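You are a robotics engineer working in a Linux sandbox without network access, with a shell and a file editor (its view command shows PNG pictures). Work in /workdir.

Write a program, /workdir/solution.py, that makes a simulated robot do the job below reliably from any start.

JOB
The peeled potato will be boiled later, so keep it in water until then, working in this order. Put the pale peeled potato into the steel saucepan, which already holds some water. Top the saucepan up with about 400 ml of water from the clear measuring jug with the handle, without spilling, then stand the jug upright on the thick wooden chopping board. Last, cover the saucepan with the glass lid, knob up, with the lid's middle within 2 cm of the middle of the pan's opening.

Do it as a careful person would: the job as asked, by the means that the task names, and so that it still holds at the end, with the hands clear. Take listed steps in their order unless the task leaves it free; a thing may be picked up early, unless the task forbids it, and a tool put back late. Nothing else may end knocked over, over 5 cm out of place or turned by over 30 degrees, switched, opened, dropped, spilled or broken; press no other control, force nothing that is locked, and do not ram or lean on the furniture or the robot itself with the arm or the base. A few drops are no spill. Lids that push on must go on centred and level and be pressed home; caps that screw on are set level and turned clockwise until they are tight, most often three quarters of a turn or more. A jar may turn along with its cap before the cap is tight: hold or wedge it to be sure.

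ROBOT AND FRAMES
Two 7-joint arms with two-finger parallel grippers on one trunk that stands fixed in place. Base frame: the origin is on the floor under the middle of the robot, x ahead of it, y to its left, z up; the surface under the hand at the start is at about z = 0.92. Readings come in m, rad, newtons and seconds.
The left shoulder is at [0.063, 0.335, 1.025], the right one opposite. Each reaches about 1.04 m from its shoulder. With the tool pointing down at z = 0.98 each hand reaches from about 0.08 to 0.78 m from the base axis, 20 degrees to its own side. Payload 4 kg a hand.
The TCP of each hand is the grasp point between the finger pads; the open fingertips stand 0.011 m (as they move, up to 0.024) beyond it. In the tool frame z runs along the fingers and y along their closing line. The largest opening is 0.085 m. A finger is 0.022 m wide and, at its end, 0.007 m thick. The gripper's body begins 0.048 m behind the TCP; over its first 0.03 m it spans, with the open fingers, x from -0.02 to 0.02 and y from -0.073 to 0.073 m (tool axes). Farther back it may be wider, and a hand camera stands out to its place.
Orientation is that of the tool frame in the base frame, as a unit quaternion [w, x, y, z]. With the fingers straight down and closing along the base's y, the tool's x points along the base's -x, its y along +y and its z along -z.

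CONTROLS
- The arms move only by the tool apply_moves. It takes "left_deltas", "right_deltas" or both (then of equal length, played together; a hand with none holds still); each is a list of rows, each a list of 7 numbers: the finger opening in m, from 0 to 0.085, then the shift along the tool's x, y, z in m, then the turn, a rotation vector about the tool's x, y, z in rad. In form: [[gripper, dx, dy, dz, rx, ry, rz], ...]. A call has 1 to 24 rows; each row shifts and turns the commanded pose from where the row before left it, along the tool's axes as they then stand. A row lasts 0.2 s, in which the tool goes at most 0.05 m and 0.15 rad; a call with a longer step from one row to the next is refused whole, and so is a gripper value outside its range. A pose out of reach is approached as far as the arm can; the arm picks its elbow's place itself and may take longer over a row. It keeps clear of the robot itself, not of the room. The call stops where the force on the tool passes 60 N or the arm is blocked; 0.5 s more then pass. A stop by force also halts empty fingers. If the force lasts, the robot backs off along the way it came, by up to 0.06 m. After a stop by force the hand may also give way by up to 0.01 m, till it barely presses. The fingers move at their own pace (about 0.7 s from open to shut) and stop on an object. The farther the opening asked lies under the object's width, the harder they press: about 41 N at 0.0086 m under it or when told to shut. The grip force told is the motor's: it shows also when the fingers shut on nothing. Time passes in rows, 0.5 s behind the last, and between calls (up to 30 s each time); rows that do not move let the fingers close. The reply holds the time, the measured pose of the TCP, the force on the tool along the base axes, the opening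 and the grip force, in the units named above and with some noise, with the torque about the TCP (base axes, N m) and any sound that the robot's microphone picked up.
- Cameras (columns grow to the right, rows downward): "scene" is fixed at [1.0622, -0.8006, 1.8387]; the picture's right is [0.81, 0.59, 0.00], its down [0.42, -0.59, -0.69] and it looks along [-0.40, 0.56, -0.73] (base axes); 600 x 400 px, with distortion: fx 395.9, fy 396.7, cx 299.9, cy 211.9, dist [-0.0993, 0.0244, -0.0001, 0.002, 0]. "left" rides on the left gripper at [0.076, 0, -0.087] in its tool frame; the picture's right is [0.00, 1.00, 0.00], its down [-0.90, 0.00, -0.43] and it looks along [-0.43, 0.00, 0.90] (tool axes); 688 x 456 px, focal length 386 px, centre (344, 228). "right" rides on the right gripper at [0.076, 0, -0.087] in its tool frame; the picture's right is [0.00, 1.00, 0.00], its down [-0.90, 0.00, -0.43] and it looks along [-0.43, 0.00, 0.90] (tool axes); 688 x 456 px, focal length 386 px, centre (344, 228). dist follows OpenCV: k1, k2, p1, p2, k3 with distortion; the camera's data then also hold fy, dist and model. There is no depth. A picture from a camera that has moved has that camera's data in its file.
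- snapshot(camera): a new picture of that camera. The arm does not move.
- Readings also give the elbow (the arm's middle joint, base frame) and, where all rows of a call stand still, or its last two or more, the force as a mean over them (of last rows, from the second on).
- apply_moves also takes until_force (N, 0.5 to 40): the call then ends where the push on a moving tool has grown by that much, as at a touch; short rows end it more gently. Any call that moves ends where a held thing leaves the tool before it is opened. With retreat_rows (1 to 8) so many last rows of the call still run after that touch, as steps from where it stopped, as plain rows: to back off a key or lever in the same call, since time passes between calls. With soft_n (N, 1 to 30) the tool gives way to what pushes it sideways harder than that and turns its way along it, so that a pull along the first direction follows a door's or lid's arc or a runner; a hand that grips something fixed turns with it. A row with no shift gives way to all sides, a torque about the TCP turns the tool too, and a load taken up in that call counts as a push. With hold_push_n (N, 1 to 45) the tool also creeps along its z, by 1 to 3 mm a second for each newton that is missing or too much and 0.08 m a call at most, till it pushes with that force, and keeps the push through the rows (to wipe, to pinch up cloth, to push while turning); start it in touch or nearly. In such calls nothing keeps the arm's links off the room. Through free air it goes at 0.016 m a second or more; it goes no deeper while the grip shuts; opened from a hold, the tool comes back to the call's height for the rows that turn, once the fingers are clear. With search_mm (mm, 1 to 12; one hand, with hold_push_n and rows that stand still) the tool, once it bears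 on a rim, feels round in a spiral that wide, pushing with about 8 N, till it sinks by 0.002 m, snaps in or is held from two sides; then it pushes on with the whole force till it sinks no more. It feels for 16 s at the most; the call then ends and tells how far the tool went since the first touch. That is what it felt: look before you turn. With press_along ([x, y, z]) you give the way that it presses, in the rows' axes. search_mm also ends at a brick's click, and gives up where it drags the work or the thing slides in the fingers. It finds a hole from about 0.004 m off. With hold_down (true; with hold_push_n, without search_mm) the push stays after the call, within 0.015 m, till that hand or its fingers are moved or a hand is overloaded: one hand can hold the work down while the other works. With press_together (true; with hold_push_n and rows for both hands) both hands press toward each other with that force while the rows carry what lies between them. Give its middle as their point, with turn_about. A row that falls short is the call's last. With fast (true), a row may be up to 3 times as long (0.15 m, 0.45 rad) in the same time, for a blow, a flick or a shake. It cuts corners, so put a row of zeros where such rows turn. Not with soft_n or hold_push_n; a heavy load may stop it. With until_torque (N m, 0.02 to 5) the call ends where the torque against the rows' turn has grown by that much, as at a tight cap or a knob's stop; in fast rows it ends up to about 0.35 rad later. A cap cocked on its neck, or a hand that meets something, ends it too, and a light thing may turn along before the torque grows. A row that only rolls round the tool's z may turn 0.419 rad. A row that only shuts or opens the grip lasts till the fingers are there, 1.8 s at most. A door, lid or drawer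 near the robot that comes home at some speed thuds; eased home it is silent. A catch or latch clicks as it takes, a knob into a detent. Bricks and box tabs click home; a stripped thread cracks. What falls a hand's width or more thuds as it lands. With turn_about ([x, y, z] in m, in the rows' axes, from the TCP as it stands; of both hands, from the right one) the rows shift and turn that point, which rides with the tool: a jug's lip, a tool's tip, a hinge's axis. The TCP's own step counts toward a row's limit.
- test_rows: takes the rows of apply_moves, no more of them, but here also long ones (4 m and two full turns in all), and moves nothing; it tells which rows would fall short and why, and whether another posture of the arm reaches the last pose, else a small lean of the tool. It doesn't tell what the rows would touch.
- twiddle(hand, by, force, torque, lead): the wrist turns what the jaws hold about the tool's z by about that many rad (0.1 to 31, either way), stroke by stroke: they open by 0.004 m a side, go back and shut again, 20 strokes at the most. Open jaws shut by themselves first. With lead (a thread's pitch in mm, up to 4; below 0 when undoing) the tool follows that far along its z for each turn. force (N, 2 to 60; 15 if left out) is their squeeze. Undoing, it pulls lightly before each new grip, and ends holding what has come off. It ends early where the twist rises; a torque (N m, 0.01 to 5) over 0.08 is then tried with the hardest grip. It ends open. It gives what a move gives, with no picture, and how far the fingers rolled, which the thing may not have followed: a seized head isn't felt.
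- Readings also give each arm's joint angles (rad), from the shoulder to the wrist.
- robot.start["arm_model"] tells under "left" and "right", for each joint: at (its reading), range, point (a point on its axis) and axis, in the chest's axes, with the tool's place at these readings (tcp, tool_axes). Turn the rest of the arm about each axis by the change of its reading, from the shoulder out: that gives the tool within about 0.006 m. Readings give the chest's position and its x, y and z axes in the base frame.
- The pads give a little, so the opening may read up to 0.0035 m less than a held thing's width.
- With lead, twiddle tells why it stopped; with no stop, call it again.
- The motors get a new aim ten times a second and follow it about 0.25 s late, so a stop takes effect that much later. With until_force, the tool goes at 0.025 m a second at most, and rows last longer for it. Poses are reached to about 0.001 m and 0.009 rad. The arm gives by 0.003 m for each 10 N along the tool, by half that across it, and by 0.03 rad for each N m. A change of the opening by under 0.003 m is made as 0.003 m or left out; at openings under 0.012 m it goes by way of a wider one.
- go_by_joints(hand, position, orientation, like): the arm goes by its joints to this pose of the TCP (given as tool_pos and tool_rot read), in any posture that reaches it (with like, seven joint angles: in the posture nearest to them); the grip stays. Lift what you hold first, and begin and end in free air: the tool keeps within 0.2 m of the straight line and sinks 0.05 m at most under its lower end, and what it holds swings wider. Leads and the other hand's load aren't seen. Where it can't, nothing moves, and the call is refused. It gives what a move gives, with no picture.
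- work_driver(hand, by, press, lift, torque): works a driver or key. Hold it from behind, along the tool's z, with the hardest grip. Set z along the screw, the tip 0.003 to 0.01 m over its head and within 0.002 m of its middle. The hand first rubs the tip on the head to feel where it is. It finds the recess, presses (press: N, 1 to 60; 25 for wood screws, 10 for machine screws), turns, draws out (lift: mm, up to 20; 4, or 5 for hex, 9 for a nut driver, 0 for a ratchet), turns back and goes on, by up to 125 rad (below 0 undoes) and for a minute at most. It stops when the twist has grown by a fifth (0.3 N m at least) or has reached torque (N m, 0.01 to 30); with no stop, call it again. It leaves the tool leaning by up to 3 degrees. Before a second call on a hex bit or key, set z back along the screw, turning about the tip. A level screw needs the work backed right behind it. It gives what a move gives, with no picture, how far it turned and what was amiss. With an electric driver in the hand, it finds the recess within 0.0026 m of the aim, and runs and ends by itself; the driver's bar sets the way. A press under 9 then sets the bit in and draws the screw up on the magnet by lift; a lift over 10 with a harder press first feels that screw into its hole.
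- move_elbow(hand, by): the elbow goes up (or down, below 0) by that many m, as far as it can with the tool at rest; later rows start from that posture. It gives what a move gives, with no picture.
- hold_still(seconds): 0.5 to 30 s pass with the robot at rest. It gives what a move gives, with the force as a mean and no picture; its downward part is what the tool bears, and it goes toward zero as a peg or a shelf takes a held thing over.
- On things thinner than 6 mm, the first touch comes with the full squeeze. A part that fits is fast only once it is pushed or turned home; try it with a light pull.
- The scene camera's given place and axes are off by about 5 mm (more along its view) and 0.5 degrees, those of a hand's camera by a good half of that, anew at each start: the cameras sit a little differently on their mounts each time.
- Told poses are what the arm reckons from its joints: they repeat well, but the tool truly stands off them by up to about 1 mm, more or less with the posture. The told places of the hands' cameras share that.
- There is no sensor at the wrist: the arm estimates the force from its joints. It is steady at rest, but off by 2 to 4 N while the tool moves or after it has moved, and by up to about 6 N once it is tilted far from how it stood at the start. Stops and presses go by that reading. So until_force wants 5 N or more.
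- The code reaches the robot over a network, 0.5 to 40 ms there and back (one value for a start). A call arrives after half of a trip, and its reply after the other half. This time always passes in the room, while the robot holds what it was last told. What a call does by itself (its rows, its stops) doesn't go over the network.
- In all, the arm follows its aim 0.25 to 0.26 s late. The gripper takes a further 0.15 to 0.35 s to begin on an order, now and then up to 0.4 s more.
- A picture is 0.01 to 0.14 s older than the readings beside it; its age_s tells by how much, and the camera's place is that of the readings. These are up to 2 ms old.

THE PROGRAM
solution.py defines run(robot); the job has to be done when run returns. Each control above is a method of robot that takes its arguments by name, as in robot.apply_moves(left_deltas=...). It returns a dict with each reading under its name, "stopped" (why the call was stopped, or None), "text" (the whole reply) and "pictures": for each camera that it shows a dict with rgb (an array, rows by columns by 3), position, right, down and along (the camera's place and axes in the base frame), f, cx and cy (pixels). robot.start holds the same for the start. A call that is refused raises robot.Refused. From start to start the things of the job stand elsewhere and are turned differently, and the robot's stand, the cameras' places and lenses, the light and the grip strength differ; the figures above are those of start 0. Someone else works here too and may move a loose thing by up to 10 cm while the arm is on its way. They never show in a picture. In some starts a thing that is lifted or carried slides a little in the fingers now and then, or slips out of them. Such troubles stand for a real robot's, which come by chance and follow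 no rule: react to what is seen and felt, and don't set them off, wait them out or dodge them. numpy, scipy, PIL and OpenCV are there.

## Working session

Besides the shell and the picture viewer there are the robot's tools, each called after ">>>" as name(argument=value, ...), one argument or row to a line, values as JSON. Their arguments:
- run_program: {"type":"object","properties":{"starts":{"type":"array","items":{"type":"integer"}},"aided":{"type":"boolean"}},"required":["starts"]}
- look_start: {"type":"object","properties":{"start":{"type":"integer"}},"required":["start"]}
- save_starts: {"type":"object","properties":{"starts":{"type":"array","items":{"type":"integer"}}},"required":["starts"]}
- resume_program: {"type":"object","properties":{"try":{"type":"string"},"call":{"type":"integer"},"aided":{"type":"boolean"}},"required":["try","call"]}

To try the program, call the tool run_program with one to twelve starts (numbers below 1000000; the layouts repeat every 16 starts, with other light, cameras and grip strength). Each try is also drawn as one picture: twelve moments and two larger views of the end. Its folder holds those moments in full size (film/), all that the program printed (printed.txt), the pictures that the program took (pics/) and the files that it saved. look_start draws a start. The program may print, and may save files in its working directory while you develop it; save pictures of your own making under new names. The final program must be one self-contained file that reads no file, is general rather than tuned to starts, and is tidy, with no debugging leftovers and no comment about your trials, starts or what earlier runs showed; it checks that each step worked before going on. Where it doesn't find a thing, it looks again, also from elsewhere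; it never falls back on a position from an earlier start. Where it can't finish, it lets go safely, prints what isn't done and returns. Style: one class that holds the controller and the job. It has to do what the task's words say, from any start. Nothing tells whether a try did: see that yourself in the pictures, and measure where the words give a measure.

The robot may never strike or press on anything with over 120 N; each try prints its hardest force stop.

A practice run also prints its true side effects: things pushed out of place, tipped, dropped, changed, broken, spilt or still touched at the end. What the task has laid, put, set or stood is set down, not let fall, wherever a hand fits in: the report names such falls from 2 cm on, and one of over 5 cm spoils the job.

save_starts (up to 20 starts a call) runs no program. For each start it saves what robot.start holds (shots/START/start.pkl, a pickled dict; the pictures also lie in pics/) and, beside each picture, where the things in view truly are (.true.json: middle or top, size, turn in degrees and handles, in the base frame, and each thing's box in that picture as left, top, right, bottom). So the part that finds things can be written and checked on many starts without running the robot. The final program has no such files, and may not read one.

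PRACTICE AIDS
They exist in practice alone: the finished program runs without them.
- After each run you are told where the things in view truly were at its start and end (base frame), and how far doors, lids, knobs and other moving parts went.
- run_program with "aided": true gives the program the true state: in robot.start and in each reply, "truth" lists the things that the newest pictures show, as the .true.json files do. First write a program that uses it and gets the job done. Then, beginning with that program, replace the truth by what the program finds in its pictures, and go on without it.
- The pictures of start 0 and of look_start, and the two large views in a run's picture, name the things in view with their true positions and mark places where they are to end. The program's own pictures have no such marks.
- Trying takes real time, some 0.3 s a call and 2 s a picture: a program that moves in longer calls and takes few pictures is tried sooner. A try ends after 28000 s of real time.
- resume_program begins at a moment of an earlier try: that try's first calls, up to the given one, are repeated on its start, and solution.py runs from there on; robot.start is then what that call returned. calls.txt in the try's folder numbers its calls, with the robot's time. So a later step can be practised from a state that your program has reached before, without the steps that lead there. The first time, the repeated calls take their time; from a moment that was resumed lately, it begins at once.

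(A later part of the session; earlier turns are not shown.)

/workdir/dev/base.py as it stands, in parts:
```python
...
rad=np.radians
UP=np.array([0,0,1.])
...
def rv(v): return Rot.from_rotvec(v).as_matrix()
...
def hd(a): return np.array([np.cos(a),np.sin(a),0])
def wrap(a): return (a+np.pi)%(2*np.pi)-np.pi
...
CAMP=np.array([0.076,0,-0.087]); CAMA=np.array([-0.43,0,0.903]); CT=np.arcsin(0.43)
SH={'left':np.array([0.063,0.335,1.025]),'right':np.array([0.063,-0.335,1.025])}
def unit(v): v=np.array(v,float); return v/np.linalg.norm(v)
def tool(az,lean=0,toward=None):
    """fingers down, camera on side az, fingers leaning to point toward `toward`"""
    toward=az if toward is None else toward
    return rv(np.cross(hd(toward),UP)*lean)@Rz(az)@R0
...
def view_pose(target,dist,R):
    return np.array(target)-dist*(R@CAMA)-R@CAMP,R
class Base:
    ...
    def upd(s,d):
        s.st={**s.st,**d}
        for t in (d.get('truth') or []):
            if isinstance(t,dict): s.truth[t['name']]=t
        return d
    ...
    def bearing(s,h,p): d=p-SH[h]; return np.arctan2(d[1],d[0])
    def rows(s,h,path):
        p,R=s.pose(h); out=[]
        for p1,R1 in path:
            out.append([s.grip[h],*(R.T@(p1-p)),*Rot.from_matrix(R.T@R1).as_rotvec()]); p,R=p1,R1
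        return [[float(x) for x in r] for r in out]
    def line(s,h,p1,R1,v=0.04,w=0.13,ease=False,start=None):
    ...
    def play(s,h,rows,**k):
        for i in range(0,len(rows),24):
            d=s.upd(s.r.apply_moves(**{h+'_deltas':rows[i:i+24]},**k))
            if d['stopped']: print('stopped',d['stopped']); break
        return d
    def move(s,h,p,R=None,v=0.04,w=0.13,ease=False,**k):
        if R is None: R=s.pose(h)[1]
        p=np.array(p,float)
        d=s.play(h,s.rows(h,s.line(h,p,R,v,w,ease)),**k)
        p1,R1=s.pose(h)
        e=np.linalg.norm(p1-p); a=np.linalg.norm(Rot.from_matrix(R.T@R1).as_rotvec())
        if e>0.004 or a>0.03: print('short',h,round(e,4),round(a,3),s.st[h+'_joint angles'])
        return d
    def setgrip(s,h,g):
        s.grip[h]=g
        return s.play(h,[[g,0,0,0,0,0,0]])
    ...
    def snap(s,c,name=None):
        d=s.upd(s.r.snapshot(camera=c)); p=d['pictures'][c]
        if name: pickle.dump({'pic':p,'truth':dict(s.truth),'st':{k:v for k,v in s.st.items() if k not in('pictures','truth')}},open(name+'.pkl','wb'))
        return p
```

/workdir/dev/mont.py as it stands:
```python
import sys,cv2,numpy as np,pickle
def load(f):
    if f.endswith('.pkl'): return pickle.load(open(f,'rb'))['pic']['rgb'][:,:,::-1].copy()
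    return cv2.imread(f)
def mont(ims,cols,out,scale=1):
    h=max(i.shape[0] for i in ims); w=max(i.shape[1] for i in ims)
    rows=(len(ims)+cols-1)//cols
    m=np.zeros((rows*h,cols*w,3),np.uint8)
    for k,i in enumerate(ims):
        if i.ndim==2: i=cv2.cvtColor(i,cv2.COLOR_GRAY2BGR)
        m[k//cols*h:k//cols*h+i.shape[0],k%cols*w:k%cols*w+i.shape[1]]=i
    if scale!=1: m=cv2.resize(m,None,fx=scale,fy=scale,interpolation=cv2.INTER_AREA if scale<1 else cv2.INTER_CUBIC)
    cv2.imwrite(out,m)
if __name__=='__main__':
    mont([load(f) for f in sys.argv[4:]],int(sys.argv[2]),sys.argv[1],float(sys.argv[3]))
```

```bash
cd /workdir; head -14 runs/003_start0/printed.txt | cut -c1-260; cd runs/003_start0; python3 ../../dev/mont.py /tmp/m.png 3 0.8 a_top.pkl a_left.pkl b_pre.pkl c_down.pkl d_shut.pkl e_lift.pkl f_lift.pkl g_over.pkl h_30.pkl
```

```text
top 6.1 [0.382, -0.4459, 1.259] F [1.0, -2.4, -1.7] T [0.24, 0.19, 0.18] w 0.0853 0.1 q [-0.08, -0.21, 0.32, 1.44, -0.1, 1.48, 0.4]
top 12.2 [0.419, 0.3003, 1.3091] F [0.8, -0.3, -2.3] T [-0.33, -0.35, 0.14] w 0.0853 0.0 q [0.22, -0.12, 0.07, 1.21, 0.08, 1.61, -0.13]
pre 15.4 [0.5018, -0.4789, 1.1237] F [-1.1, -1.6, 0.3] T [0.19, -0.05, 0.18] w 0.0853 0.0 q [-0.11, 0.38, 0.36, 1.15, -0.14, 1.64, 0.08]
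down 18.3 [0.501, -0.4795, 1.0251] F [-0.6, -1.8, -1.6] T [0.24, -0.09, 0.1] w 0.0601 0.0 q [-0.1, 0.4, 0.34, 1.44, -0.14, 1.33, 0.09]
shut 19.9 [0.501, -0.4797, 1.0252] F [0.1, -1.8, -1.8] T [0.16, 0.0, 0.1] w 0.022 41.6 q [-0.1, 0.4, 0.35, 1.44, -0.14, 1.33, 0.09]
lift 21.1 [0.5013, -0.4794, 1.0549] F [-0.7, -2.2, -6.6] T [0.24, -0.29, -0.07] w 0.022 40.2 q [-0.1, 0.38, 0.35, 1.38, -0.13, 1.4, 0.08]
{'name': 'measuring jug', 'centre': [0.434, -0.453, 1.005], 'size': [0.173, 0.12, 0.145], 'yaw': -21.0, 'tilt': 13, 'foot_top_z': [0.914, 1.095], 'handles': [[0.505, -0.481, 1.029]]}
lift 22.9 [0.5026, -0.4794, 1.1552] F [-1.2, -0.9, -9.3] T [0.03, -0.39, 0.0] w 0.022 41.0 q [-0.1, 0.39, 0.39, 1.04, -0.14, 1.74, 0.07]
{'name': 'measuring jug', 'centre': [0.473, -0.467, 1.061], 'size': [0.173, 0.12, 0.145], 'yaw': -22.0, 'tilt': 56, 'foot_top_z': [0.948, 1.174], 'handles': [[0.509, -0.482, 1.131]]}
over 26.4 [0.6426, -0.2326, 1.1471] F [-0.1, -0.9, -6.6] T [-0.07, -0.24, 0.03] w 0.022 41.6 q [0.16, 0.83, 0.02, 0.24, -0.03, 2.06, -1.21]
tilt 15 30.9 [0.6401, -0.2261, 1.1674] F [0.6, -4.8, -3.8] T [0.53, -0.01, 0.13] w 0.022 40.7 q [0.34, 0.74, 0.15, 0.39, 0.16, 1.94, -1.22]
{'name': 'measuring jug', 'centre': [0.637, -0.22, 1.068], 'size': [0.173, 0.12, 0.145], 'yaw': -61.0, 'tilt': 71, 'foot_top_z': [0.962, 1.174], 'handles': [[0.646, -0.237, 1.146]]}
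tilt 30 35.6 [0.6306, -0.2123, 1.1836] F [1.6, -4.2, -1.4] T [0.52, 0.06, 0.13] w 0.022 40.6 q [0.56, 0.64, 0.25, 0.64, 0.38, 1.77, -1.32]
{'name': 'measuring jug', 'centre': [0.642, -0.229, 1.086], 'size': [0.173, 0.12, 0.145], 'yaw': -74.0, 'tilt': 86, 'foot_top_z': [0.994, 1.178], 'handles': [[0.64, -0.228, 1.167]]}
```

View /tmp/m.png

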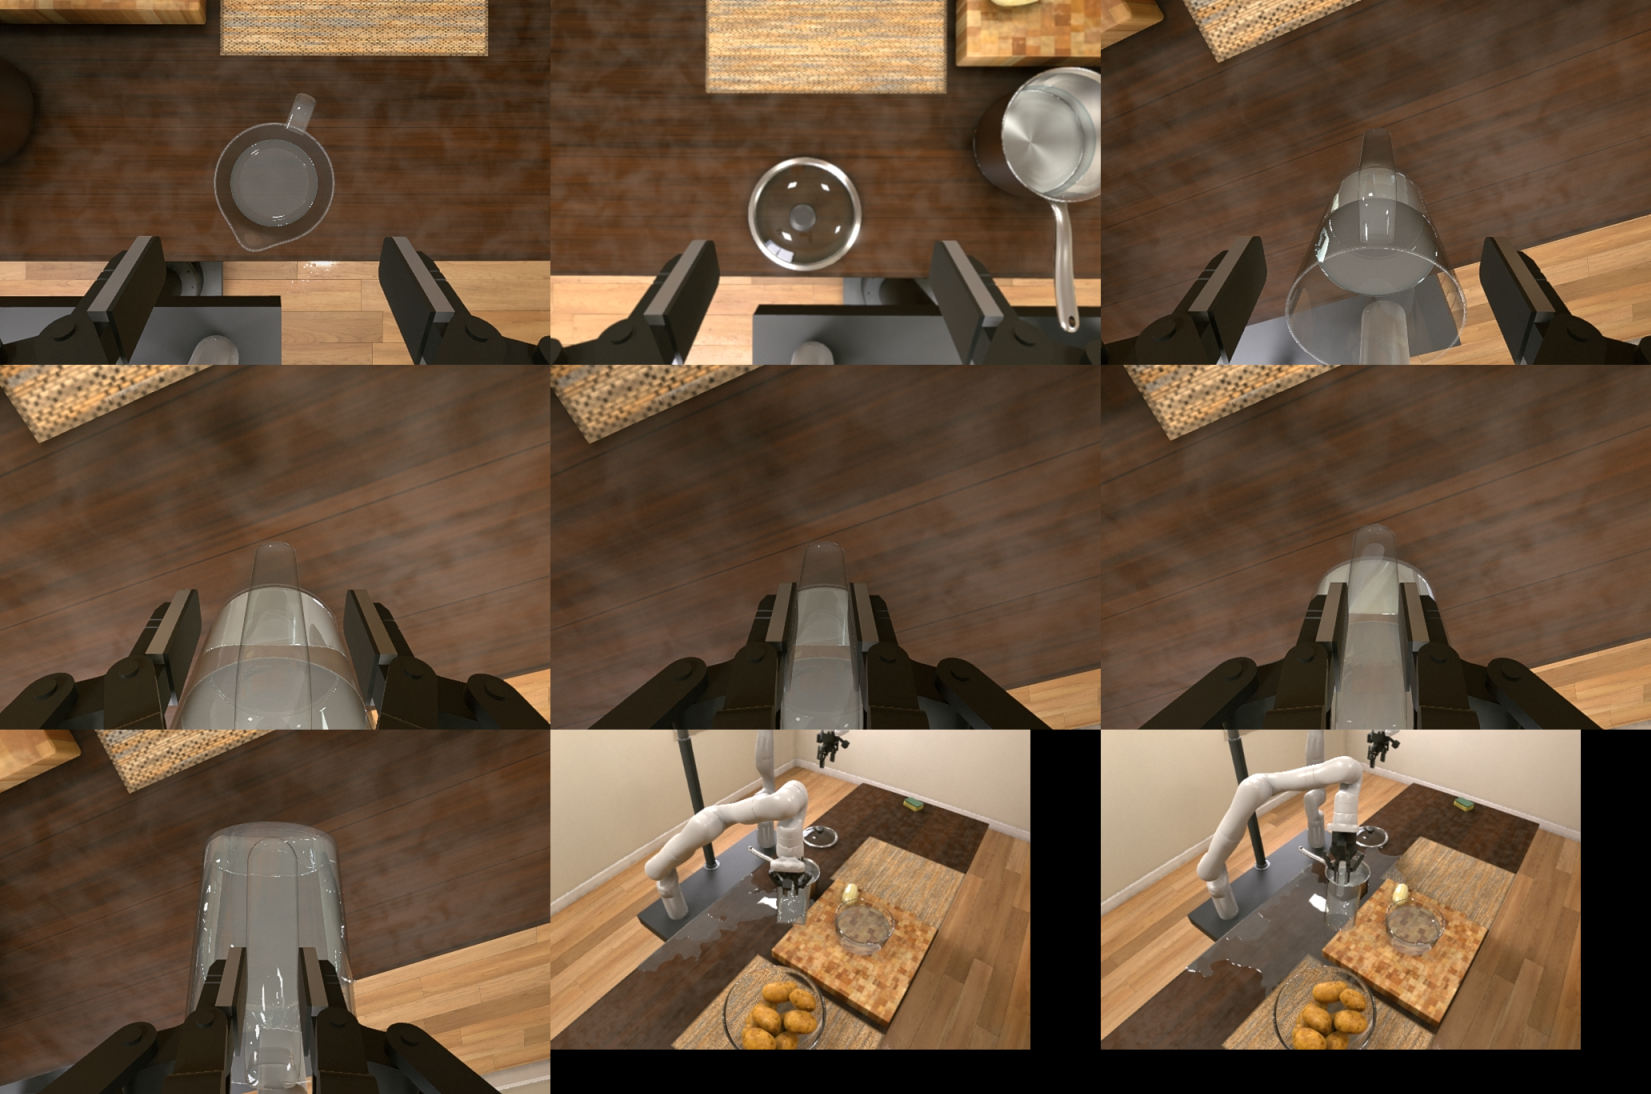

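```bash
cd /workdir; cat > dev/e3.py <<'E'
def run(robot):
    b=Base(robot); H='right'
    def jug():
        b.snap('scene'); j=b.truth['measuring jug']; psi=rad(j['yaw']); c=np.array(j['centre'])-0.0165*hd(psi); c[2]=0.92
        return c,psi
    def rep(tag,name=None):
        b.snap(H,name); j=b.truth['measuring jug']; t=b.st
        print(' ',tag,j['centre'],j['yaw'],'tilt',j['tilt'],j['foot_top_z'],'tcp',t[H+'_tool_pos'],'w',t[H+'_gripper_width'],t[H+'_grasp_force'],'F',t[H+'_ft_force'],'T',t[H+'_wrist_torque'])
    def trial(name,g,R,op):
        print(name)
        b.move(H,g+0.08*UP-0.01*R[:,2],R); b.setgrip(H,op)
        b.move(H,g-0.01*R[:,2],R,v=0.02); b.move(H,g,R,v=0.005); rep('down')
        b.setgrip(H,0); rep('shut')
        b.move(H,g+0.035*UP,R,v=0.01); rep('lift',name)
        if b.truth['measuring jug']['tilt']<9:
            b.move(H,g+0.06*UP,R,v=0.01); b.upd(robot.hold_still(seconds=10)); rep('wait')
            for k in range(2):
                b.play(H,b.rows(H,[(g+z*UP,R) for z in [0.105,0.06]*4]))
            rep('shake')
        b.move(H,g,R,v=0.01); b.setgrip(H,op); b.move(H,g+0.08*UP-0.01*R[:,2],R); rep('free')
    for lean,r,z in [(15,0.071,0.117),(25,0.075,0.115),(35,0.078,0.112)]:
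        c,psi=jug(); trial(f'B{lean}',c+r*hd(psi)+z*UP,tool(psi,rad(lean),psi+np.pi),0.04)
    for al in [45,90]:
        c,psi=jug(); a=psi+rad(al); trial(f'C{al}',c+0.0575*hd(a)+0.122*UP,tool(a-np.pi/2,rad(4),a+np.pi),0.035)
E
cat dev/base.py dev/e3.py > solution.py
```

```text
(no output)
```

>>> run_program(
  starts=[6],
  aided=true,
)

```text
start 6: the program ran to its end; ended at 144 s after 101 calls; force stops 0; side effects: none; picture: runs/004_start6/film.png
truly, at the start (base frame, m): peeled potato middle [0.74, -0.031, 0.982], turned -71.0 degrees; saucepan middle [0.437, -0.07, 0.969], turned 180.0 degrees; measuring jug middle [0.42, -0.323, 0.992], turned -84.0 degrees; chopping board middle [0.859, -0.178, 0.94], turned -90.0 degrees; saucepan lid middle [0.454, 0.32, 0.949], turned 159.0 degrees
truly, at the end (base frame, m): peeled potato middle [0.74, -0.031, 0.982], turned -71.0 degrees; saucepan middle [0.437, -0.07, 0.969], turned 180.0 degrees; measuring jug middle [0.424, -0.315, 0.992], turned -86.0 degrees; chopping board middle [0.859, -0.178, 0.94], turned -90.0 degrees; saucepan lid middle [0.454, 0.32, 0.949], turned 159.0 degrees; potato middle [0.775, -0.516, 0.992], turned -134.0 degrees; glass water bowl middle [0.86, -0.168, 1.003], turned -90.0 degrees; potato middle [0.848, -0.505, 1.008], turned 5.0 degrees; potato middle [0.761, -0.589, 0.954], turned -85.0 degrees
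truly, parts that move: food box drawer slides from 0 (shut) to 350 (open) mm: 0 at the start, 0 to 0 on the way, 0 at the end
cp [0.4275, -0.3796, 1.0322] w 0.0405 0.0 F [0.8, 0.8, 0.8] T [-0.14, 0.16, 0.24]
  shut [0.42, -0.318, 0.992] -83.0 tilt 0 [0.92, 1.065] tcp [0.4273, -0.3798, 1.0321] w 0.0217 41.6 F [0.8, 0.8, 0.8] T [-0.24, 0.16, 0.3]
  lift [0.42, -0.318, 1.028] -83.0 tilt 0 [0.955, 1.101] tcp [0.4277, -0.38, 1.0674] w 0.0217 41.4 F [1.5, 0.7, -5.6] T [-0.71, 0.29, 0.28]
  wait [0.42, -0.317, 1.053] -83.0 tilt 1 [0.979, 1.127] tcp [0.4274, -0.379, 1.0916] w 0.0217 41.7 F [1.7, -0.5, -6.7] T [-0.56, 0.22, 0.15]
  shake [0.42, -0.317, 1.052] -83.0 tilt 0 [0.979, 1.126] tcp [0.4276, -0.3789, 1.0923] w 0.0217 41.2 F [1.5, 0.3, -6.4] T [-0.69, 0.26, 0.3]
  free [0.421, -0.317, 0.992] -83.0 tilt 0 [0.92, 1.065] tcp [0.4282, -0.3856, 1.1202] w 0.0405 0.1 F [1.6, 0.8, -0.2] T [-0.05, 0.37, 0.18]
C45
  down [0.421, -0.317, 0.992] -83.0 tilt 0 [0.92, 1.065] tcp [0.4645, -0.3362, 1.0423] w 0.0355 0.1 F [1.0, -0.1, 0.7] T [-0.08, 0.2, -0.06]
  shut [0.421, -0.317, 0.992] -84.0 tilt 0 [0.92, 1.065] tcp [0.464, -0.3362, 1.042] w 0.0051 41.2 F [-1.1, -0.2, 0.2] T [-0.01, 0.32, 0.12]
  lift [0.423, -0.316, 1.027] -85.0 tilt 1 [0.954, 1.101] tcp [0.4653, -0.3361, 1.0778] w 0.0051 41.3 F [0.6, 0.5, -7.1] T [-0.27, 0.11, 0.04]
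  wait [0.422, -0.317, 1.051] -84.0 tilt 0 [0.978, 1.124] tcp [0.4644, -0.3361, 1.1011] w 0.0051 41.4 F [1.6, -0.2, -8.6] T [-0.3, 0.17, 0.04]
  shake [0.422, -0.316, 1.052] -85.0 tilt 1 [0.978, 1.125] tcp [0.4644, -0.3358, 1.1019] w 0.0051 40.4 F [0.6, 0.0, -6.4] T [-0.27, -0.11, 0.09]
  free [0.423, -0.316, 0.992] -85.0 tilt 0 [0.92, 1.065] tcp [0.4642, -0.3362, 1.1321] w 0.0348 0.1 F [0.2, -0.3, 0.4] T [0.06, 0.11, -0.04]
C90
  down [0.423, -0.316, 0.992] -85.0 tilt 0 [0.92, 1.065] tcp [0.4793, -0.2944, 1.043] w 0.0348 0.0 F [0.6, -0.2, -0.3] T [-0.01, 0.22, 0.01]
  shut [0.424, -0.315, 0.992] -86.0 tilt 0 [0.92, 1.065] tcp [0.4787, -0.2944, 1.0429] w 0.0051 41.4 F [-2.0, -0.4, -0.4] T [-0.18, 0.17, 0.07]
  lift [0.425, -0.313, 1.026] -87.0 tilt 1 [0.952, 1.1] tcp [0.4787, -0.2933, 1.0774] w 0.0051 41.3 F [0.2, 0.3, -5.2] T [0.07, -0.15, -0.08]
  wait [0.425, -0.316, 1.051] -86.0 tilt 0 [0.978, 1.124] tcp [0.4797, -0.2955, 1.1019] w 0.0051 41.3 F [1.0, -0.3, -8.1] T [0.01, -0.13, -0.08]
  shake [0.424, -0.315, 1.05] -87.0 tilt 0 [0.977, 1.124] tcp [0.4791, -0.2952, 1.101] w 0.0051 41.1 F [1.1, 0.2, -7.1] T [-0.1, -0.25, 0.1]
  free [0.424, -0.315, 0.992] -86.0 tilt 0 [0.92, 1.065] tcp [0.479, -0.2952, 1.1314] w 0.0348 0.1 F [1.4, 0.0, -0.7] T [-0.07, 0.31, 0.0]
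```

```bash
cd /workdir; head -21 runs/004_start6/printed.txt | cut -c1-170; cd runs/004_start6; python3 ../../dev/mont.py /tmp/m.png 3 0.7 B15.pkl B25.pkl B35.pkl C45.pkl C90.pkl
```

```text
B15
  down [0.42, -0.323, 0.992] -84.0 tilt 0 [0.92, 1.065] tcp [0.4254, -0.3779, 1.0373] w 0.0405 0.0 F [0.2, 0.1, -0.2] T [-0.07, 0.08, 0.16]
  shut [0.419, -0.323, 0.992] -84.0 tilt 0 [0.92, 1.065] tcp [0.4252, -0.3786, 1.0374] w 0.022 41.7 F [-0.1, -2.4, -0.2] T [-0.23, 0.04, 0.16]
  lift [0.42, -0.323, 1.001] -84.0 tilt 3 [0.924, 1.079] tcp [0.4262, -0.3773, 1.072] w 0.0217 42.2 F [0.9, 0.0, -7.2] T [-0.56, 0.23, 0.0]
  wait [0.42, -0.322, 1.027] -84.0 tilt 3 [0.95, 1.104] tcp [0.4261, -0.3774, 1.097] w 0.0217 43.1 F [1.3, 0.9, -7.1] T [-0.69, 0.21, 0.13]
  shake [0.421, -0.323, 1.026] -84.0 tilt 4 [0.948, 1.104] tcp [0.4267, -0.3774, 1.0969] w 0.0217 42.9 F [0.9, -0.7, -6.7] T [-0.44, 0.21, -0.05]
short right 0.0216 0.028 [0.091, 0.232, 0.569, 1.627, -0.372, 1.471, -0.923]
short right 0.0232 0.033 [0.148, 0.195, 0.555, 1.499, -0.3, 1.597, -1.054]
  free [0.421, -0.321, 0.992] -83.0 tilt 0 [0.92, 1.065] tcp [0.4249, -0.372, 1.1048] w 0.0405 0.1 F [0.6, -0.5, -1.1] T [0.04, 0.28, 0.05]
B25
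  down [0.421, -0.321, 0.992] -83.0 tilt 0 [0.92, 1.065] tcp [0.4284, -0.3785, 1.0353] w 0.0405 0.1 F [0.5, 1.4, 1.6] T [-0.28, 0.32, 0.26]
  shut [0.421, -0.32, 0.993] -83.0 tilt 0 [0.92, 1.065] tcp [0.4283, -0.3794, 1.0354] w 0.0217 41.5 F [0.5, -0.3, 1.2] T [-0.64, -0.16, 0.02]
  lift [0.421, -0.319, 1.028] -83.0 tilt 1 [0.955, 1.102] tcp [0.428, -0.3787, 1.0706] w 0.022 41.7 F [0.5, 0.7, -7.0] T [-0.7, 0.21, 0.09]
  wait [0.421, -0.32, 1.053] -83.0 tilt 1 [0.978, 1.128] tcp [0.4291, -0.38, 1.0939] w 0.022 41.0 F [1.4, 0.4, -6.2] T [-0.62, 0.26, 0.14]
  shake [0.42, -0.32, 1.054] -83.0 tilt 1 [0.979, 1.128] tcp [0.4276, -0.3794, 1.0951] w 0.0224 40.1 F [0.5, 0.6, -5.0] T [-0.71, 0.23, 0.22]
  free [0.42, -0.318, 0.992] -83.0 tilt 0 [0.92, 1.065] tcp [0.429, -0.3843, 1.1241] w 0.0405 0.1 F [1.3, 0.8, -1.1] T [-0.01, 0.2, 0.11]
B35
  down [0.42, -0.318, 0.992] -83.0 tilt 0 [0.92, 1.065] tcp [0.4275, -0.3796, 1.0322] w 0.0405 0.0 F [0.8, 0.8, 0.8] T [-0.14, 0.16, 0.24]
  shut [0.42, -0.318, 0.992] -83.0 tilt 0 [0.92, 1.065] tcp [0.4273, -0.3798, 1.0321] w 0.0217 41.6 F [0.8, 0.8, 0.8] T [-0.24, 0.16, 0.3]
  lift [0.42, -0.318, 1.028] -83.0 tilt 0 [0.955, 1.101] tcp [0.4277, -0.38, 1.0674] w 0.0217 41.4 F [1.5, 0.7, -5.6] T [-0.71, 0.29, 0.28]
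  wait [0.42, -0.317, 1.053] -83.0 tilt 1 [0.979, 1.127] tcp [0.4274, -0.379, 1.0916] w 0.0217 41.7 F [1.7, -0.5, -6.7] T [-0.56, 0.22, 0.15]
```

View /tmp/m.png

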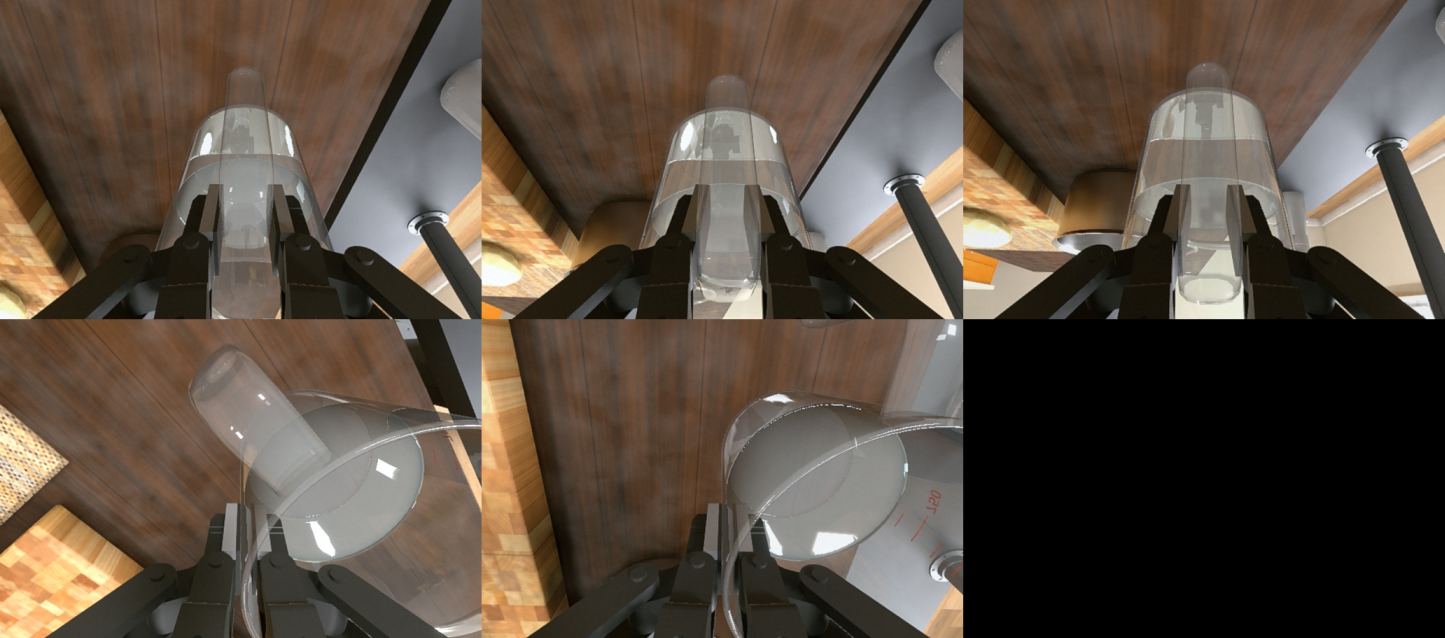

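```bash
cd /workdir; cat > dev/e4.py <<'E'
def margin(h,p,R):
    w=p-0.3095*R[:,2]-SH[h]; d=np.linalg.norm(w); a,f=0.4208,0.3143
    if d>0.728: return 0.728-d-0.01
    u=w/d; n=unit(UP-u*u[2]); x=(d*d+a*a-f*f)/(2*d); e=u*x+n*np.sqrt(max(a*a-x*x,0)); fa=unit(w-e)
    j6=np.arccos(fa@R[:,2]); j7=np.arccos(np.clip(unit(fa-R[:,2]*(fa@R[:,2]))@R[:,0],-1,1))
    return min((0.728-d)*8,2.0-j6,(2.95-j7)*0.5)
def both(b,pl,pr):
    L=b.rows('left',b.line('left',*pl,v=0.045,w=0.14)); Rr=b.rows('right',b.line('right',*pr,v=0.045,w=0.14)); n=max(len(L),len(Rr))
    L+=[[b.grip['left']]+[0.]*6]*(n-len(L)); Rr+=[[b.grip['right']]+[0.]*6]*(n-len(Rr))
    for i in range(0,n,24): b.upd(b.r.apply_moves(left_deltas=L[i:i+24],right_deltas=Rr[i:i+24]))
def cam_at(c,az,out): R=tool(az,CT+out); return np.array(c)-R@CAMP,R
def look_pose(b,h,t,dist):
    t=np.array(t); az=b.bearing(h,t)
    for out in rad([0,5,10,15,20,25,30,40]):
        p,R=view_pose(t,dist,tool(az,CT+out))
        if margin(h,p,R)>0.08: break
    return p,R
def run(robot):
    b=Base(robot); H='right'; L='left'
    T=b.truth
    def jug():
        j=T['measuring jug']; psi=rad(j['yaw']); c=np.array(j['centre'])-0.0165*hd(psi); c[2]=0.92; return c,psi
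    def pan():
        pn=T['saucepan']; c=np.array(pn['centre'])-0.083*hd(rad(pn['yaw'])); c[2]=1.017; return c,rad(pn['yaw'])
    def rep(name,h=H,what='measuring jug'):
        b.snap(h,name); j=T[what]; t=b.st
        print(name,j['centre'],j['yaw'],'tilt',j['tilt'],'tcp',t[h+'_tool_pos'],'w',t[h+'_gripper_width'],t[h+'_grasp_force'],'F',t[h+'_ft_force'],'q',np.round(t[h+'_joint angles'],1).tolist())
    def park(h): s=1 if h==L else -1; return cam_at([0.47,s*0.42,1.40],0,rad(-8))
    both(b,cam_at([0.46,0.27,1.42],0,rad(-10)),cam_at([0.46,-0.27,1.42],0,rad(-10))); b.snap(L,'near_l'); b.snap(H,'near_r'); b.snap('scene','near_s')
    both(b,cam_at([0.60,0.20,1.40],0,rad(20)),cam_at([0.60,-0.20,1.40],0,rad(20))); b.snap(L,'far_l'); b.snap(H,'far_r')
    both(b,look_pose(b,L,pan()[0],0.33),park(H)); b.snap(L,'pan_top')
    # potato
    t=T['peeled potato']; c=np.array(t['centre']); yaw=rad(t['yaw']); best=None
    for az in (yaw,yaw+np.pi):
        for lean in rad([0,5,10,15,20,25,30,35]):
            z=tool(0,lean,b.bearing(L,c))[:,2]; y=unit(np.cross(z,hd(az))); R=np.column_stack([np.cross(y,z),y,z])
            g=c+0.006*UP+abs(y[2])*0.03*UP
            m=min(margin(L,g,R),margin(L,g-0.09*z,R))
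            if m>0.05 and np.sin(az)>0 and (best is None or lean<best[0]): best=(lean,g,R,az)
    lean,g,R,az=best; print('lean',np.degrees(lean))
    b.move(L,g-0.09*R[:,2]+0.03*UP,R); b.move(L,g-0.09*R[:,2],R); rep('pot_hover',L,'peeled potato')
    if np.linalg.norm(np.array(T['peeled potato']['centre'])-c)>0.005: print('POTATO MOVED'); return
    b.move(L,g,R,v=0.02); rep('pot_down',L,'peeled potato'); b.setgrip(L,0); b.move(L,g-0.06*R[:,2]+0.04*UP,R,v=0.02); rep('pot_lift',L,'peeled potato')
    pc,_=pan(); R=tool(az)
    b.move(L,pc+0.08*UP,R,ease=True); rep('pot_over',L,'peeled potato'); b.snap(H,'pot_over_r')
    pc,_=pan()
    b.move(L,[pc[0],pc[1],0.985],R,v=0.02); b.move(L,[pc[0],pc[1],0.945],R,v=0.005,until_force=7); rep('pot_in',L,'peeled potato')
    b.setgrip(L,0.075); b.move(L,pc+0.08*UP,R,v=0.03); b.grip[L]=0.085
    b.move(L,*look_pose(b,L,pc,0.33)); rep('pot_done',L,'peeled potato')
    # jug
    c,psi=jug()
    both(b,park(L),look_pose(b,H,c,0.42)); rep('jug_top')
    c,psi=jug(); pc,ph=pan(); bd=np.array(T['chopping board']['centre'])+[-0.142,-0.142,0.02]
    def hold(c,psi,sg,cs):
        a=psi+sg*rad(42); return c+0.0575*hd(a)+0.12*UP,tool(a+cs*np.pi/2,rad(4),a+np.pi)
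    s=rad(110) if abs(wrap(ph+rad(70)))>rad(40) else rad(130)
    def pp(th,sg,cs):
        g,R=hold(np.zeros(3),s+np.pi,sg,cs); lip=0.069*hd(s)+0.145*UP; M=rv(np.cross(UP,hd(s))*th)
        z=np.interp(th,rad([0,30,45,60,80]),[0.17,0.09,0.055,0.04,0.035])
        Lp=pc-hd(s)*np.interp(th,rad([0,30,45]),[0.07,0.055,0.045])+z*UP
        return Lp+M@(g-lip),M@R
    def score(v):
        return min(margin(H,*hold(c+0.1*UP,psi,*v)),*[margin(H,*pp(th,*v)) for th in rad([0,40,75])],margin(H,*hold(bd,np.pi-v[0]*rad(42),*v)))+0.01*(v[0]!=v[1])
    V=[(1,1),(1,-1),(-1,1),(-1,-1)]; print([round(score(v),2) for v in V]); v=max(V,key=score); print(v)
    g,R=hold(c,psi,*v)
    b.move(H,g+0.09*UP,R); rep('jug_hover'); 
    if np.linalg.norm(jug()[0]-c)>0.005: print('JUG MOVED'); return
    b.setgrip(H,0.035); b.move(H,g,R,v=0.02); rep('jug_down'); b.setgrip(H,0); rep('jug_shut')
    b.move(H,g+0.11*UP,R,ease=True,v=0.03); rep('jug_lift')
    b.move(H,*pp(0,*v),ease=True); rep('jug_over'); b.snap(L,'jug_over_l')
    def sweep(a0,a1,step):
        n=int(np.ceil(abs(a1-a0)/step)); b.play(H,b.rows(H,[pp(rad(a),*v) for a in np.linspace(a0,a1,n+1)[1:]]))
    sweep(0,30,4); sweep(30,50,1.5); rep('jug_50'); sweep(50,70,1); b.upd(robot.hold_still(seconds=2)); rep('jug_70'); b.snap('scene','jug_70_s'); b.snap(L,'jug_70_l')
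    sweep(70,0,4); rep('jug_back')
    g,R=hold(bd,np.pi-v[0]*rad(42),*v)
    b.move(H,g+0.06*UP,R,ease=True); rep('jug_board')
    b.move(H,g+0.015*UP,R,v=0.02); b.move(H,g-0.01*UP,R,v=0.004,until_force=7); rep('jug_set'); b.setgrip(H,0.035)
    b.move(H,g+0.07*UP,R,v=0.02); b.grip[H]=0.085
    b.move(H,*look_pose(b,H,bd+0.07*UP,0.35)); rep('jug_done')
    # lid
    c=np.array(T['saucepan lid']['centre']); c[2]=0.92
    both(b,look_pose(b,L,c,0.36),park(H)); rep('lid_top',L,'saucepan lid')
    c=np.array(T['saucepan lid']['centre']); c[2]=0.92
    R=tool(b.bearing(L,c),rad(12)); g=c+0.06*UP-0.012*R[:,2]*[1,1,0]
    b.move(L,g+0.10*UP,R); rep('lid_hover',L,'saucepan lid'); b.move(L,g,R,v=0.02); rep('lid_down',L,'saucepan lid'); b.setgrip(L,0); b.move(L,g+0.13*UP,R,v=0.03); rep('lid_lift',L,'saucepan lid')
    pc,_=pan(); R=tool(b.bearing(L,pc),rad(12)); g=pc+0.06*UP-0.012*R[:,2]*[1,1,0]
    b.move(L,g+0.035*UP,R,ease=True); rep('lid_over',L,'saucepan lid'); b.snap(H,'lid_over_r')
    b.move(L,g-0.02*UP,R,v=0.005,until_force=7); rep('lid_set',L,'saucepan lid'); b.setgrip(L,0.07); b.move(L,g+0.06*UP,R); b.grip[L]=0.085
    b.move(L,*look_pose(b,L,pc,0.33)); rep('lid_done',L,'saucepan lid'); print(pc)
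    b.move(L,*park(L))
E
cat dev/base.py dev/e4.py > solution.py
```

```text
(no output)
```

>>> run_program(
  starts=[0],
  aided=true,
)

```text
start 0: the program ran to its end; ended at 103 s after 79 calls; force stops 0; side effects: none; picture: runs/005_start0/film.png
truly, at the start (base frame, m): peeled potato middle [0.74, 0.019, 0.982], turned -71.0 degrees; saucepan middle [0.437, -0.02, 0.969], turned 180.0 degrees; measuring jug middle [0.429, -0.452, 0.992], turned -21.0 degrees; chopping board middle [0.859, -0.128, 0.94], turned -90.0 degrees; saucepan lid middle [0.405, 0.335, 0.949], turned 148.0 degrees
truly, at the end (base frame, m): saucepan middle [0.437, -0.02, 0.969], turned 180.0 degrees; measuring jug middle [0.705, -0.277, 1.032], turned -137.0 degrees; chopping board middle [0.859, -0.128, 0.94], turned -90.0 degrees; saucepan lid middle [0.421, 0.32, 0.949], turned 148.0 degrees
ilt 1 tcp [0.4396, -0.498, 1.1496] w 0.005 39.4 F [0.7, -2.1, -8.4] q [-0.1, 0.3, 0.5, 1.2, -0.2, 1.7, 1.0]
jug_over [0.572, -0.165, 1.115] -69.0 tilt 0 tcp [0.5469, -0.2036, 1.1632] w 0.005 39.3 F [-0.9, -1.7, -9.6] q [0.5, 0.5, 0.6, 0.9, -0.3, 1.8, -0.4]
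jug_50 [0.571, -0.167, 1.083] -69.0 tilt 49 tcp [0.53, -0.1604, 1.1369] w 0.0047 39.4 F [-0.3, -6.1, -6.4] q [1.2, 0.6, 0.7, 1.1, 0.4, 1.6, -0.9]
jug_70 [0.568, -0.155, 1.108] -71.0 tilt 69 tcp [0.5208, -0.1326, 1.1512] w 0.0047 38.6 F [0.9, -6.1, -1.6] q [1.3, 0.8, 0.8, 1.1, 0.6, 1.7, -1.0]
jug_back [0.571, -0.166, 1.111] -70.0 tilt 2 tcp [0.5466, -0.2039, 1.161] w 0.0047 38.9 F [1.7, -3.4, -5.5] q [0.5, 0.5, 0.5, 0.9, -0.3, 1.8, -0.5]
jug_board [0.704, -0.278, 1.09] -138.0 tilt 2 tcp [0.6588, -0.2701, 1.1399] w 0.0047 38.9 F [0.2, -1.9, -4.2] q [0.3, 0.8, 0.7, 0.4, -0.5, 1.9, -1.5]
stopped stopped in row 6 (right hand): the force on the tool changed by as much as was asked; the commanded pose now lies on the row's line, as far along as the tool got
short right 0.0129 0.001 [0.365, 0.742, 0.754, 0.757, -0.501, 1.7, -1.436]
jug_set [0.705, -0.279, 1.034] -138.0 tilt 2 tcp [0.66, -0.2699, 1.0829] w 0.0047 39.5 F [-0.3, -1.9, -4.3] q [0.4, 0.7, 0.8, 0.8, -0.5, 1.7, -1.4]
jug_done [0.705, -0.277, 1.032] -137.0 tilt 0 tcp [0.6661, -0.2751, 1.2644] w 0.0853 0.2 F [0.9, -3.0, -0.2] q [0.4, 0.4, 0.5, 0.8, -0.3, 1.4, 0.2]
lid_top [0.405, 0.335, 0.949] 148.0 tilt 0 tcp [0.3738, 0.3349, 1.1688] w 0.0853 0.1 F [0.3, -0.2, -1.5] q [0.1, -0.3, 0.1, 1.8, 0.0, 1.2, -0.0]
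lid_hover [0.405, 0.335, 0.949] 148.0 tilt 0 tcp [0.4029, 0.3351, 1.0797] w 0.0853 0.1 F [1.3, 0.0, -0.5] q [0.1, -0.1, 0.1, 1.8, -0.0, 1.2, 0.0]
short left 0.0067 0.018 [0.059, 0.009, 0.091, 2.087, -0.026, 0.824, 0.049]
lid_down [0.421, 0.298, 0.949] 147.0 tilt 0 tcp [0.4047, 0.3329, 0.986] w 0.086 2.7 F [2.7, -3.3, 10.4] q [0.1, 0.0, 0.1, 2.1, -0.0, 0.8, 0.0]
lid_lift [0.421, 0.32, 0.949] 148.0 tilt 0 tcp [0.4031, 0.335, 1.1082] w 0.0277 27.5 F [1.3, 1.1, -0.9] q [0.1, -0.1, 0.1, 1.8, 0.0, 1.3, 0.0]
lid_over [0.421, 0.32, 0.949] 148.0 tilt 0 tcp [0.5176, -0.019, 1.1114] w 0.0277 28.3 F [-0.3, 0.0, -1.2] q [0.5, 0.5, -0.2, 1.0, 0.1, 1.4, -0.1]
lid_set [0.421, 0.32, 0.949] 148.0 tilt 0 tcp [0.5177, -0.0176, 1.0566] w 0.0277 28.1 F [1.2, 1.1, -1.2] q [0.5, 0.5, -0.2, 1.2, 0.1, 1.3, -0.1]
lid_done [0.421, 0.32, 0.949] 148.0 tilt 0 tcp [0.4961, -0.0012, 1.2359] w 0.085 0.0 F [-0.6, 1.0, -2.3] q [0.5, 0.3, -0.3, 1.0, 0.1, 1.4, -0.0]
[ 0.52  -0.02   1.017]
```

```bash
cd /workdir; head -16 runs/005_start0/printed.txt | cut -c1-190; cd runs/005_start0; python3 ../../dev/mont.py /tmp/m.png 4 0.68 near_l.pkl near_r.pkl far_l.pkl far_r.pkl pan_top.pkl pot_hover.pkl pot_lift.pkl pot_over.pkl pot_done.pkl jug_hover.pkl jug_lift.pkl jug_50.pkl jug_70.pkl jug_70_l.pkl jug_back.pkl jug_done.pkl lid_top.pkl lid_hover.pkl lid_down.pkl lid_lift.pkl
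```

```text
lean 20.0
pot_hover [0.74, 0.019, 0.982] -71.0 tilt 25 tcp [0.7111, 0.0311, 1.0797] w 0.0853 0.0 F [0.2, -0.3, -0.5] q [0.5, 0.8, 0.4, 0.6, -0.3, 1.4, -2.2]
pot_down [0.74, 0.019, 0.982] -71.0 tilt 25 tcp [0.7401, 0.0186, 0.9963] w 0.0853 0.0 F [0.8, 0.2, -1.6] q [0.5, 0.9, 0.3, 0.7, -0.3, 1.2, -2.2]
pot_lift [0.725, 0.029, 1.078] -69.0 tilt 22 tcp [0.7215, 0.0273, 1.0916] w 0.0536 40.1 F [0.5, -1.0, -4.0] q [0.5, 0.9, 0.3, 0.5, -0.3, 1.5, -2.2]
pot_over [0.519, -0.017, 1.083] -69.0 tilt 15 tcp [0.5194, -0.02, 1.0977] w 0.0536 39.9 F [1.1, -0.6, -2.7] q [0.8, 0.7, 0.4, 0.7, -0.2, 1.8, -2.4]
stopped stopped in row 6 (left hand): the force on the tool changed by as much as was asked; the commanded pose now lies on the row's line, as far along as the tool got
short left 0.0232 0.008 [0.817, 0.705, 0.347, 1.108, -0.225, 1.354, -2.403]
pot_in [0.52, -0.017, 0.952] -68.0 tilt 13 tcp [0.5209, -0.0204, 0.9682] w 0.0533 38.7 F [-0.4, -1.3, 0.1] q [0.8, 0.7, 0.3, 1.1, -0.2, 1.4, -2.4]
pot_done [0.519, -0.008, 0.948] -68.0 tilt 3 tcp [0.4953, -0.0004, 1.2353] w 0.0853 0.1 F [0.2, -0.9, -0.1] q [0.6, 0.3, -0.1, 1.0, 0.0, 1.4, -0.0]
jug_top [0.429, -0.452, 0.992] -21.0 tilt 0 tcp [0.3842, -0.4364, 1.2284] w 0.0853 0.1 F [-0.6, -4.4, -1.2] q [0.1, -0.3, 0.3, 1.6, 0.1, 1.4, -0.1]
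[np.float64(-0.12), np.float64(-0.11), np.float64(0.02), np.float64(0.01)]
(-1, 1)
jug_hover [0.429, -0.452, 0.992] -21.0 tilt 0 tcp [0.4393, -0.4977, 1.1311] w 0.0853 0.1 F [-0.4, -2.4, -1.4] q [-0.1, 0.3, 0.5, 1.3, -0.2, 1.7, 1.1]
jug_down [0.429, -0.452, 0.992] -21.0 tilt 0 tcp [0.4388, -0.4966, 1.0396] w 0.0353 0.0 F [-2.0, -1.8, -2.5] q [-0.1, 0.3, 0.5, 1.5, -0.2, 1.4, 1.1]
jug_shut [0.428, -0.452, 0.992] -20.0 tilt 0 tcp [0.4396, -0.4971, 1.0404] w 0.005 38.9 F [-0.9, -1.4, -2.8] q [-0.1, 0.3, 0.5, 1.5, -0.2, 1.4, 1.1]
jug_lift [0.428, -0.454, 1.101] -20.0 tilt 1 tcp [0.4396, -0.498, 1.1496] w 0.005 39.4 F [0.7, -2.1, -8.4] q [-0.1, 0.3, 0.5, 1.2, -0.2, 1.7, 1.0]
```

View /tmp/m.png

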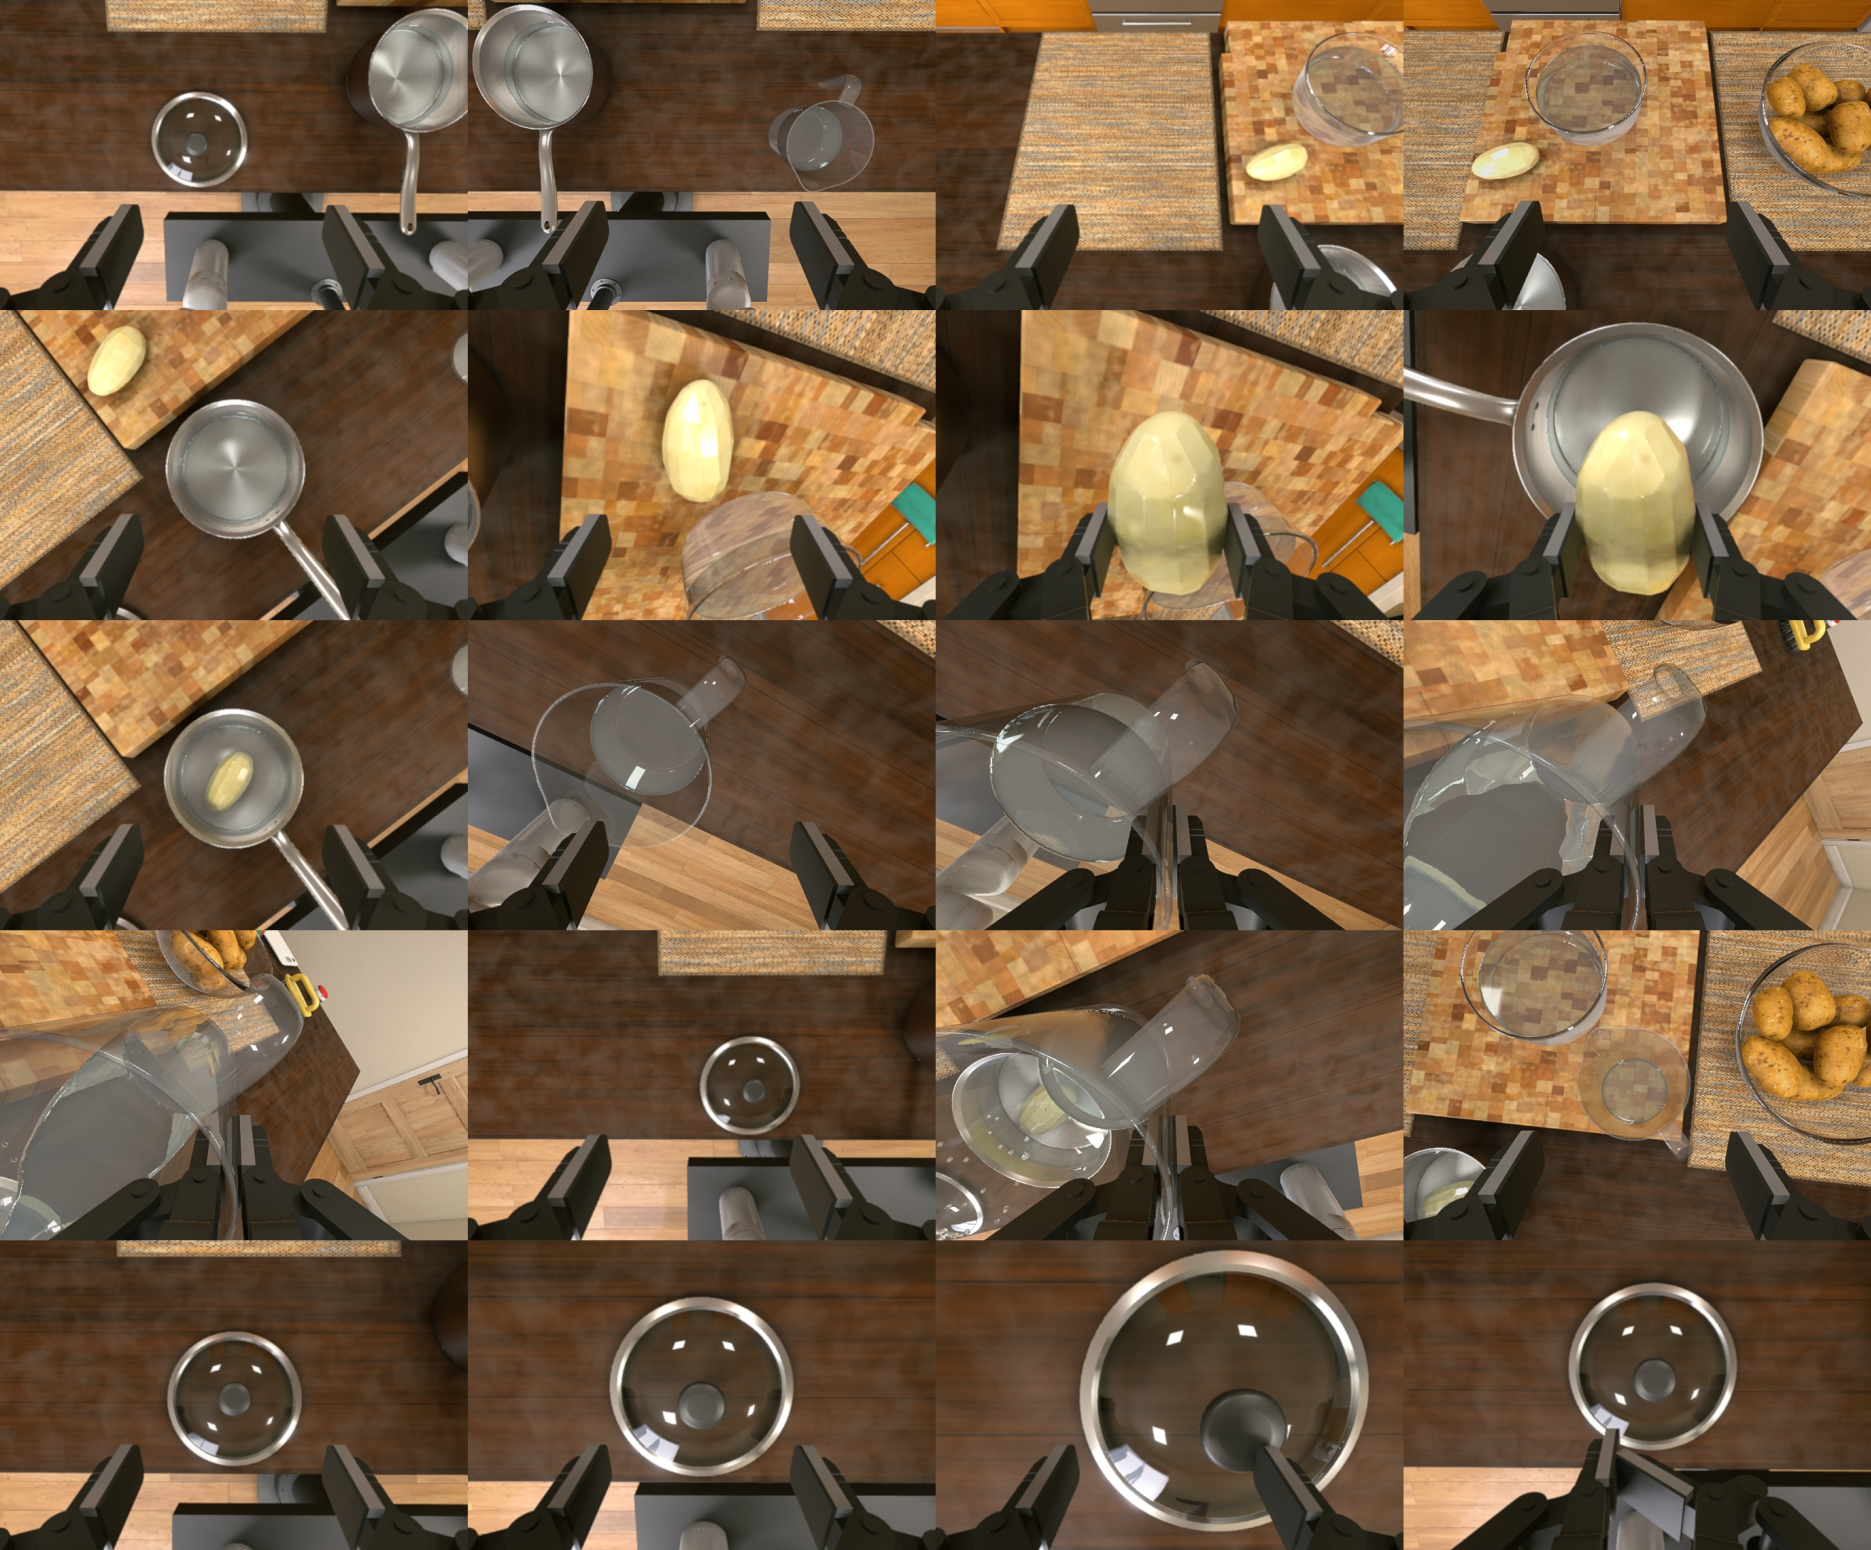

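```bash
cd /workdir/runs/005_start0; python3 - <<'E'
import sys; sys.path.insert(0,'../../dev')
from geo import *
from mont import *
a=load('jug_back.pkl'); b=load('lid_done.pkl'); c=load('jug_lift.pkl'); d=load('jug_70_s.pkl')[100:252,200:429]; d=cv2.resize(d,None,fx=3,fy=3,interpolation=cv2.INTER_CUBIC)
mont([c,a,b,d],2,'/tmp/m.png')
E
```

```text
(no output)
```

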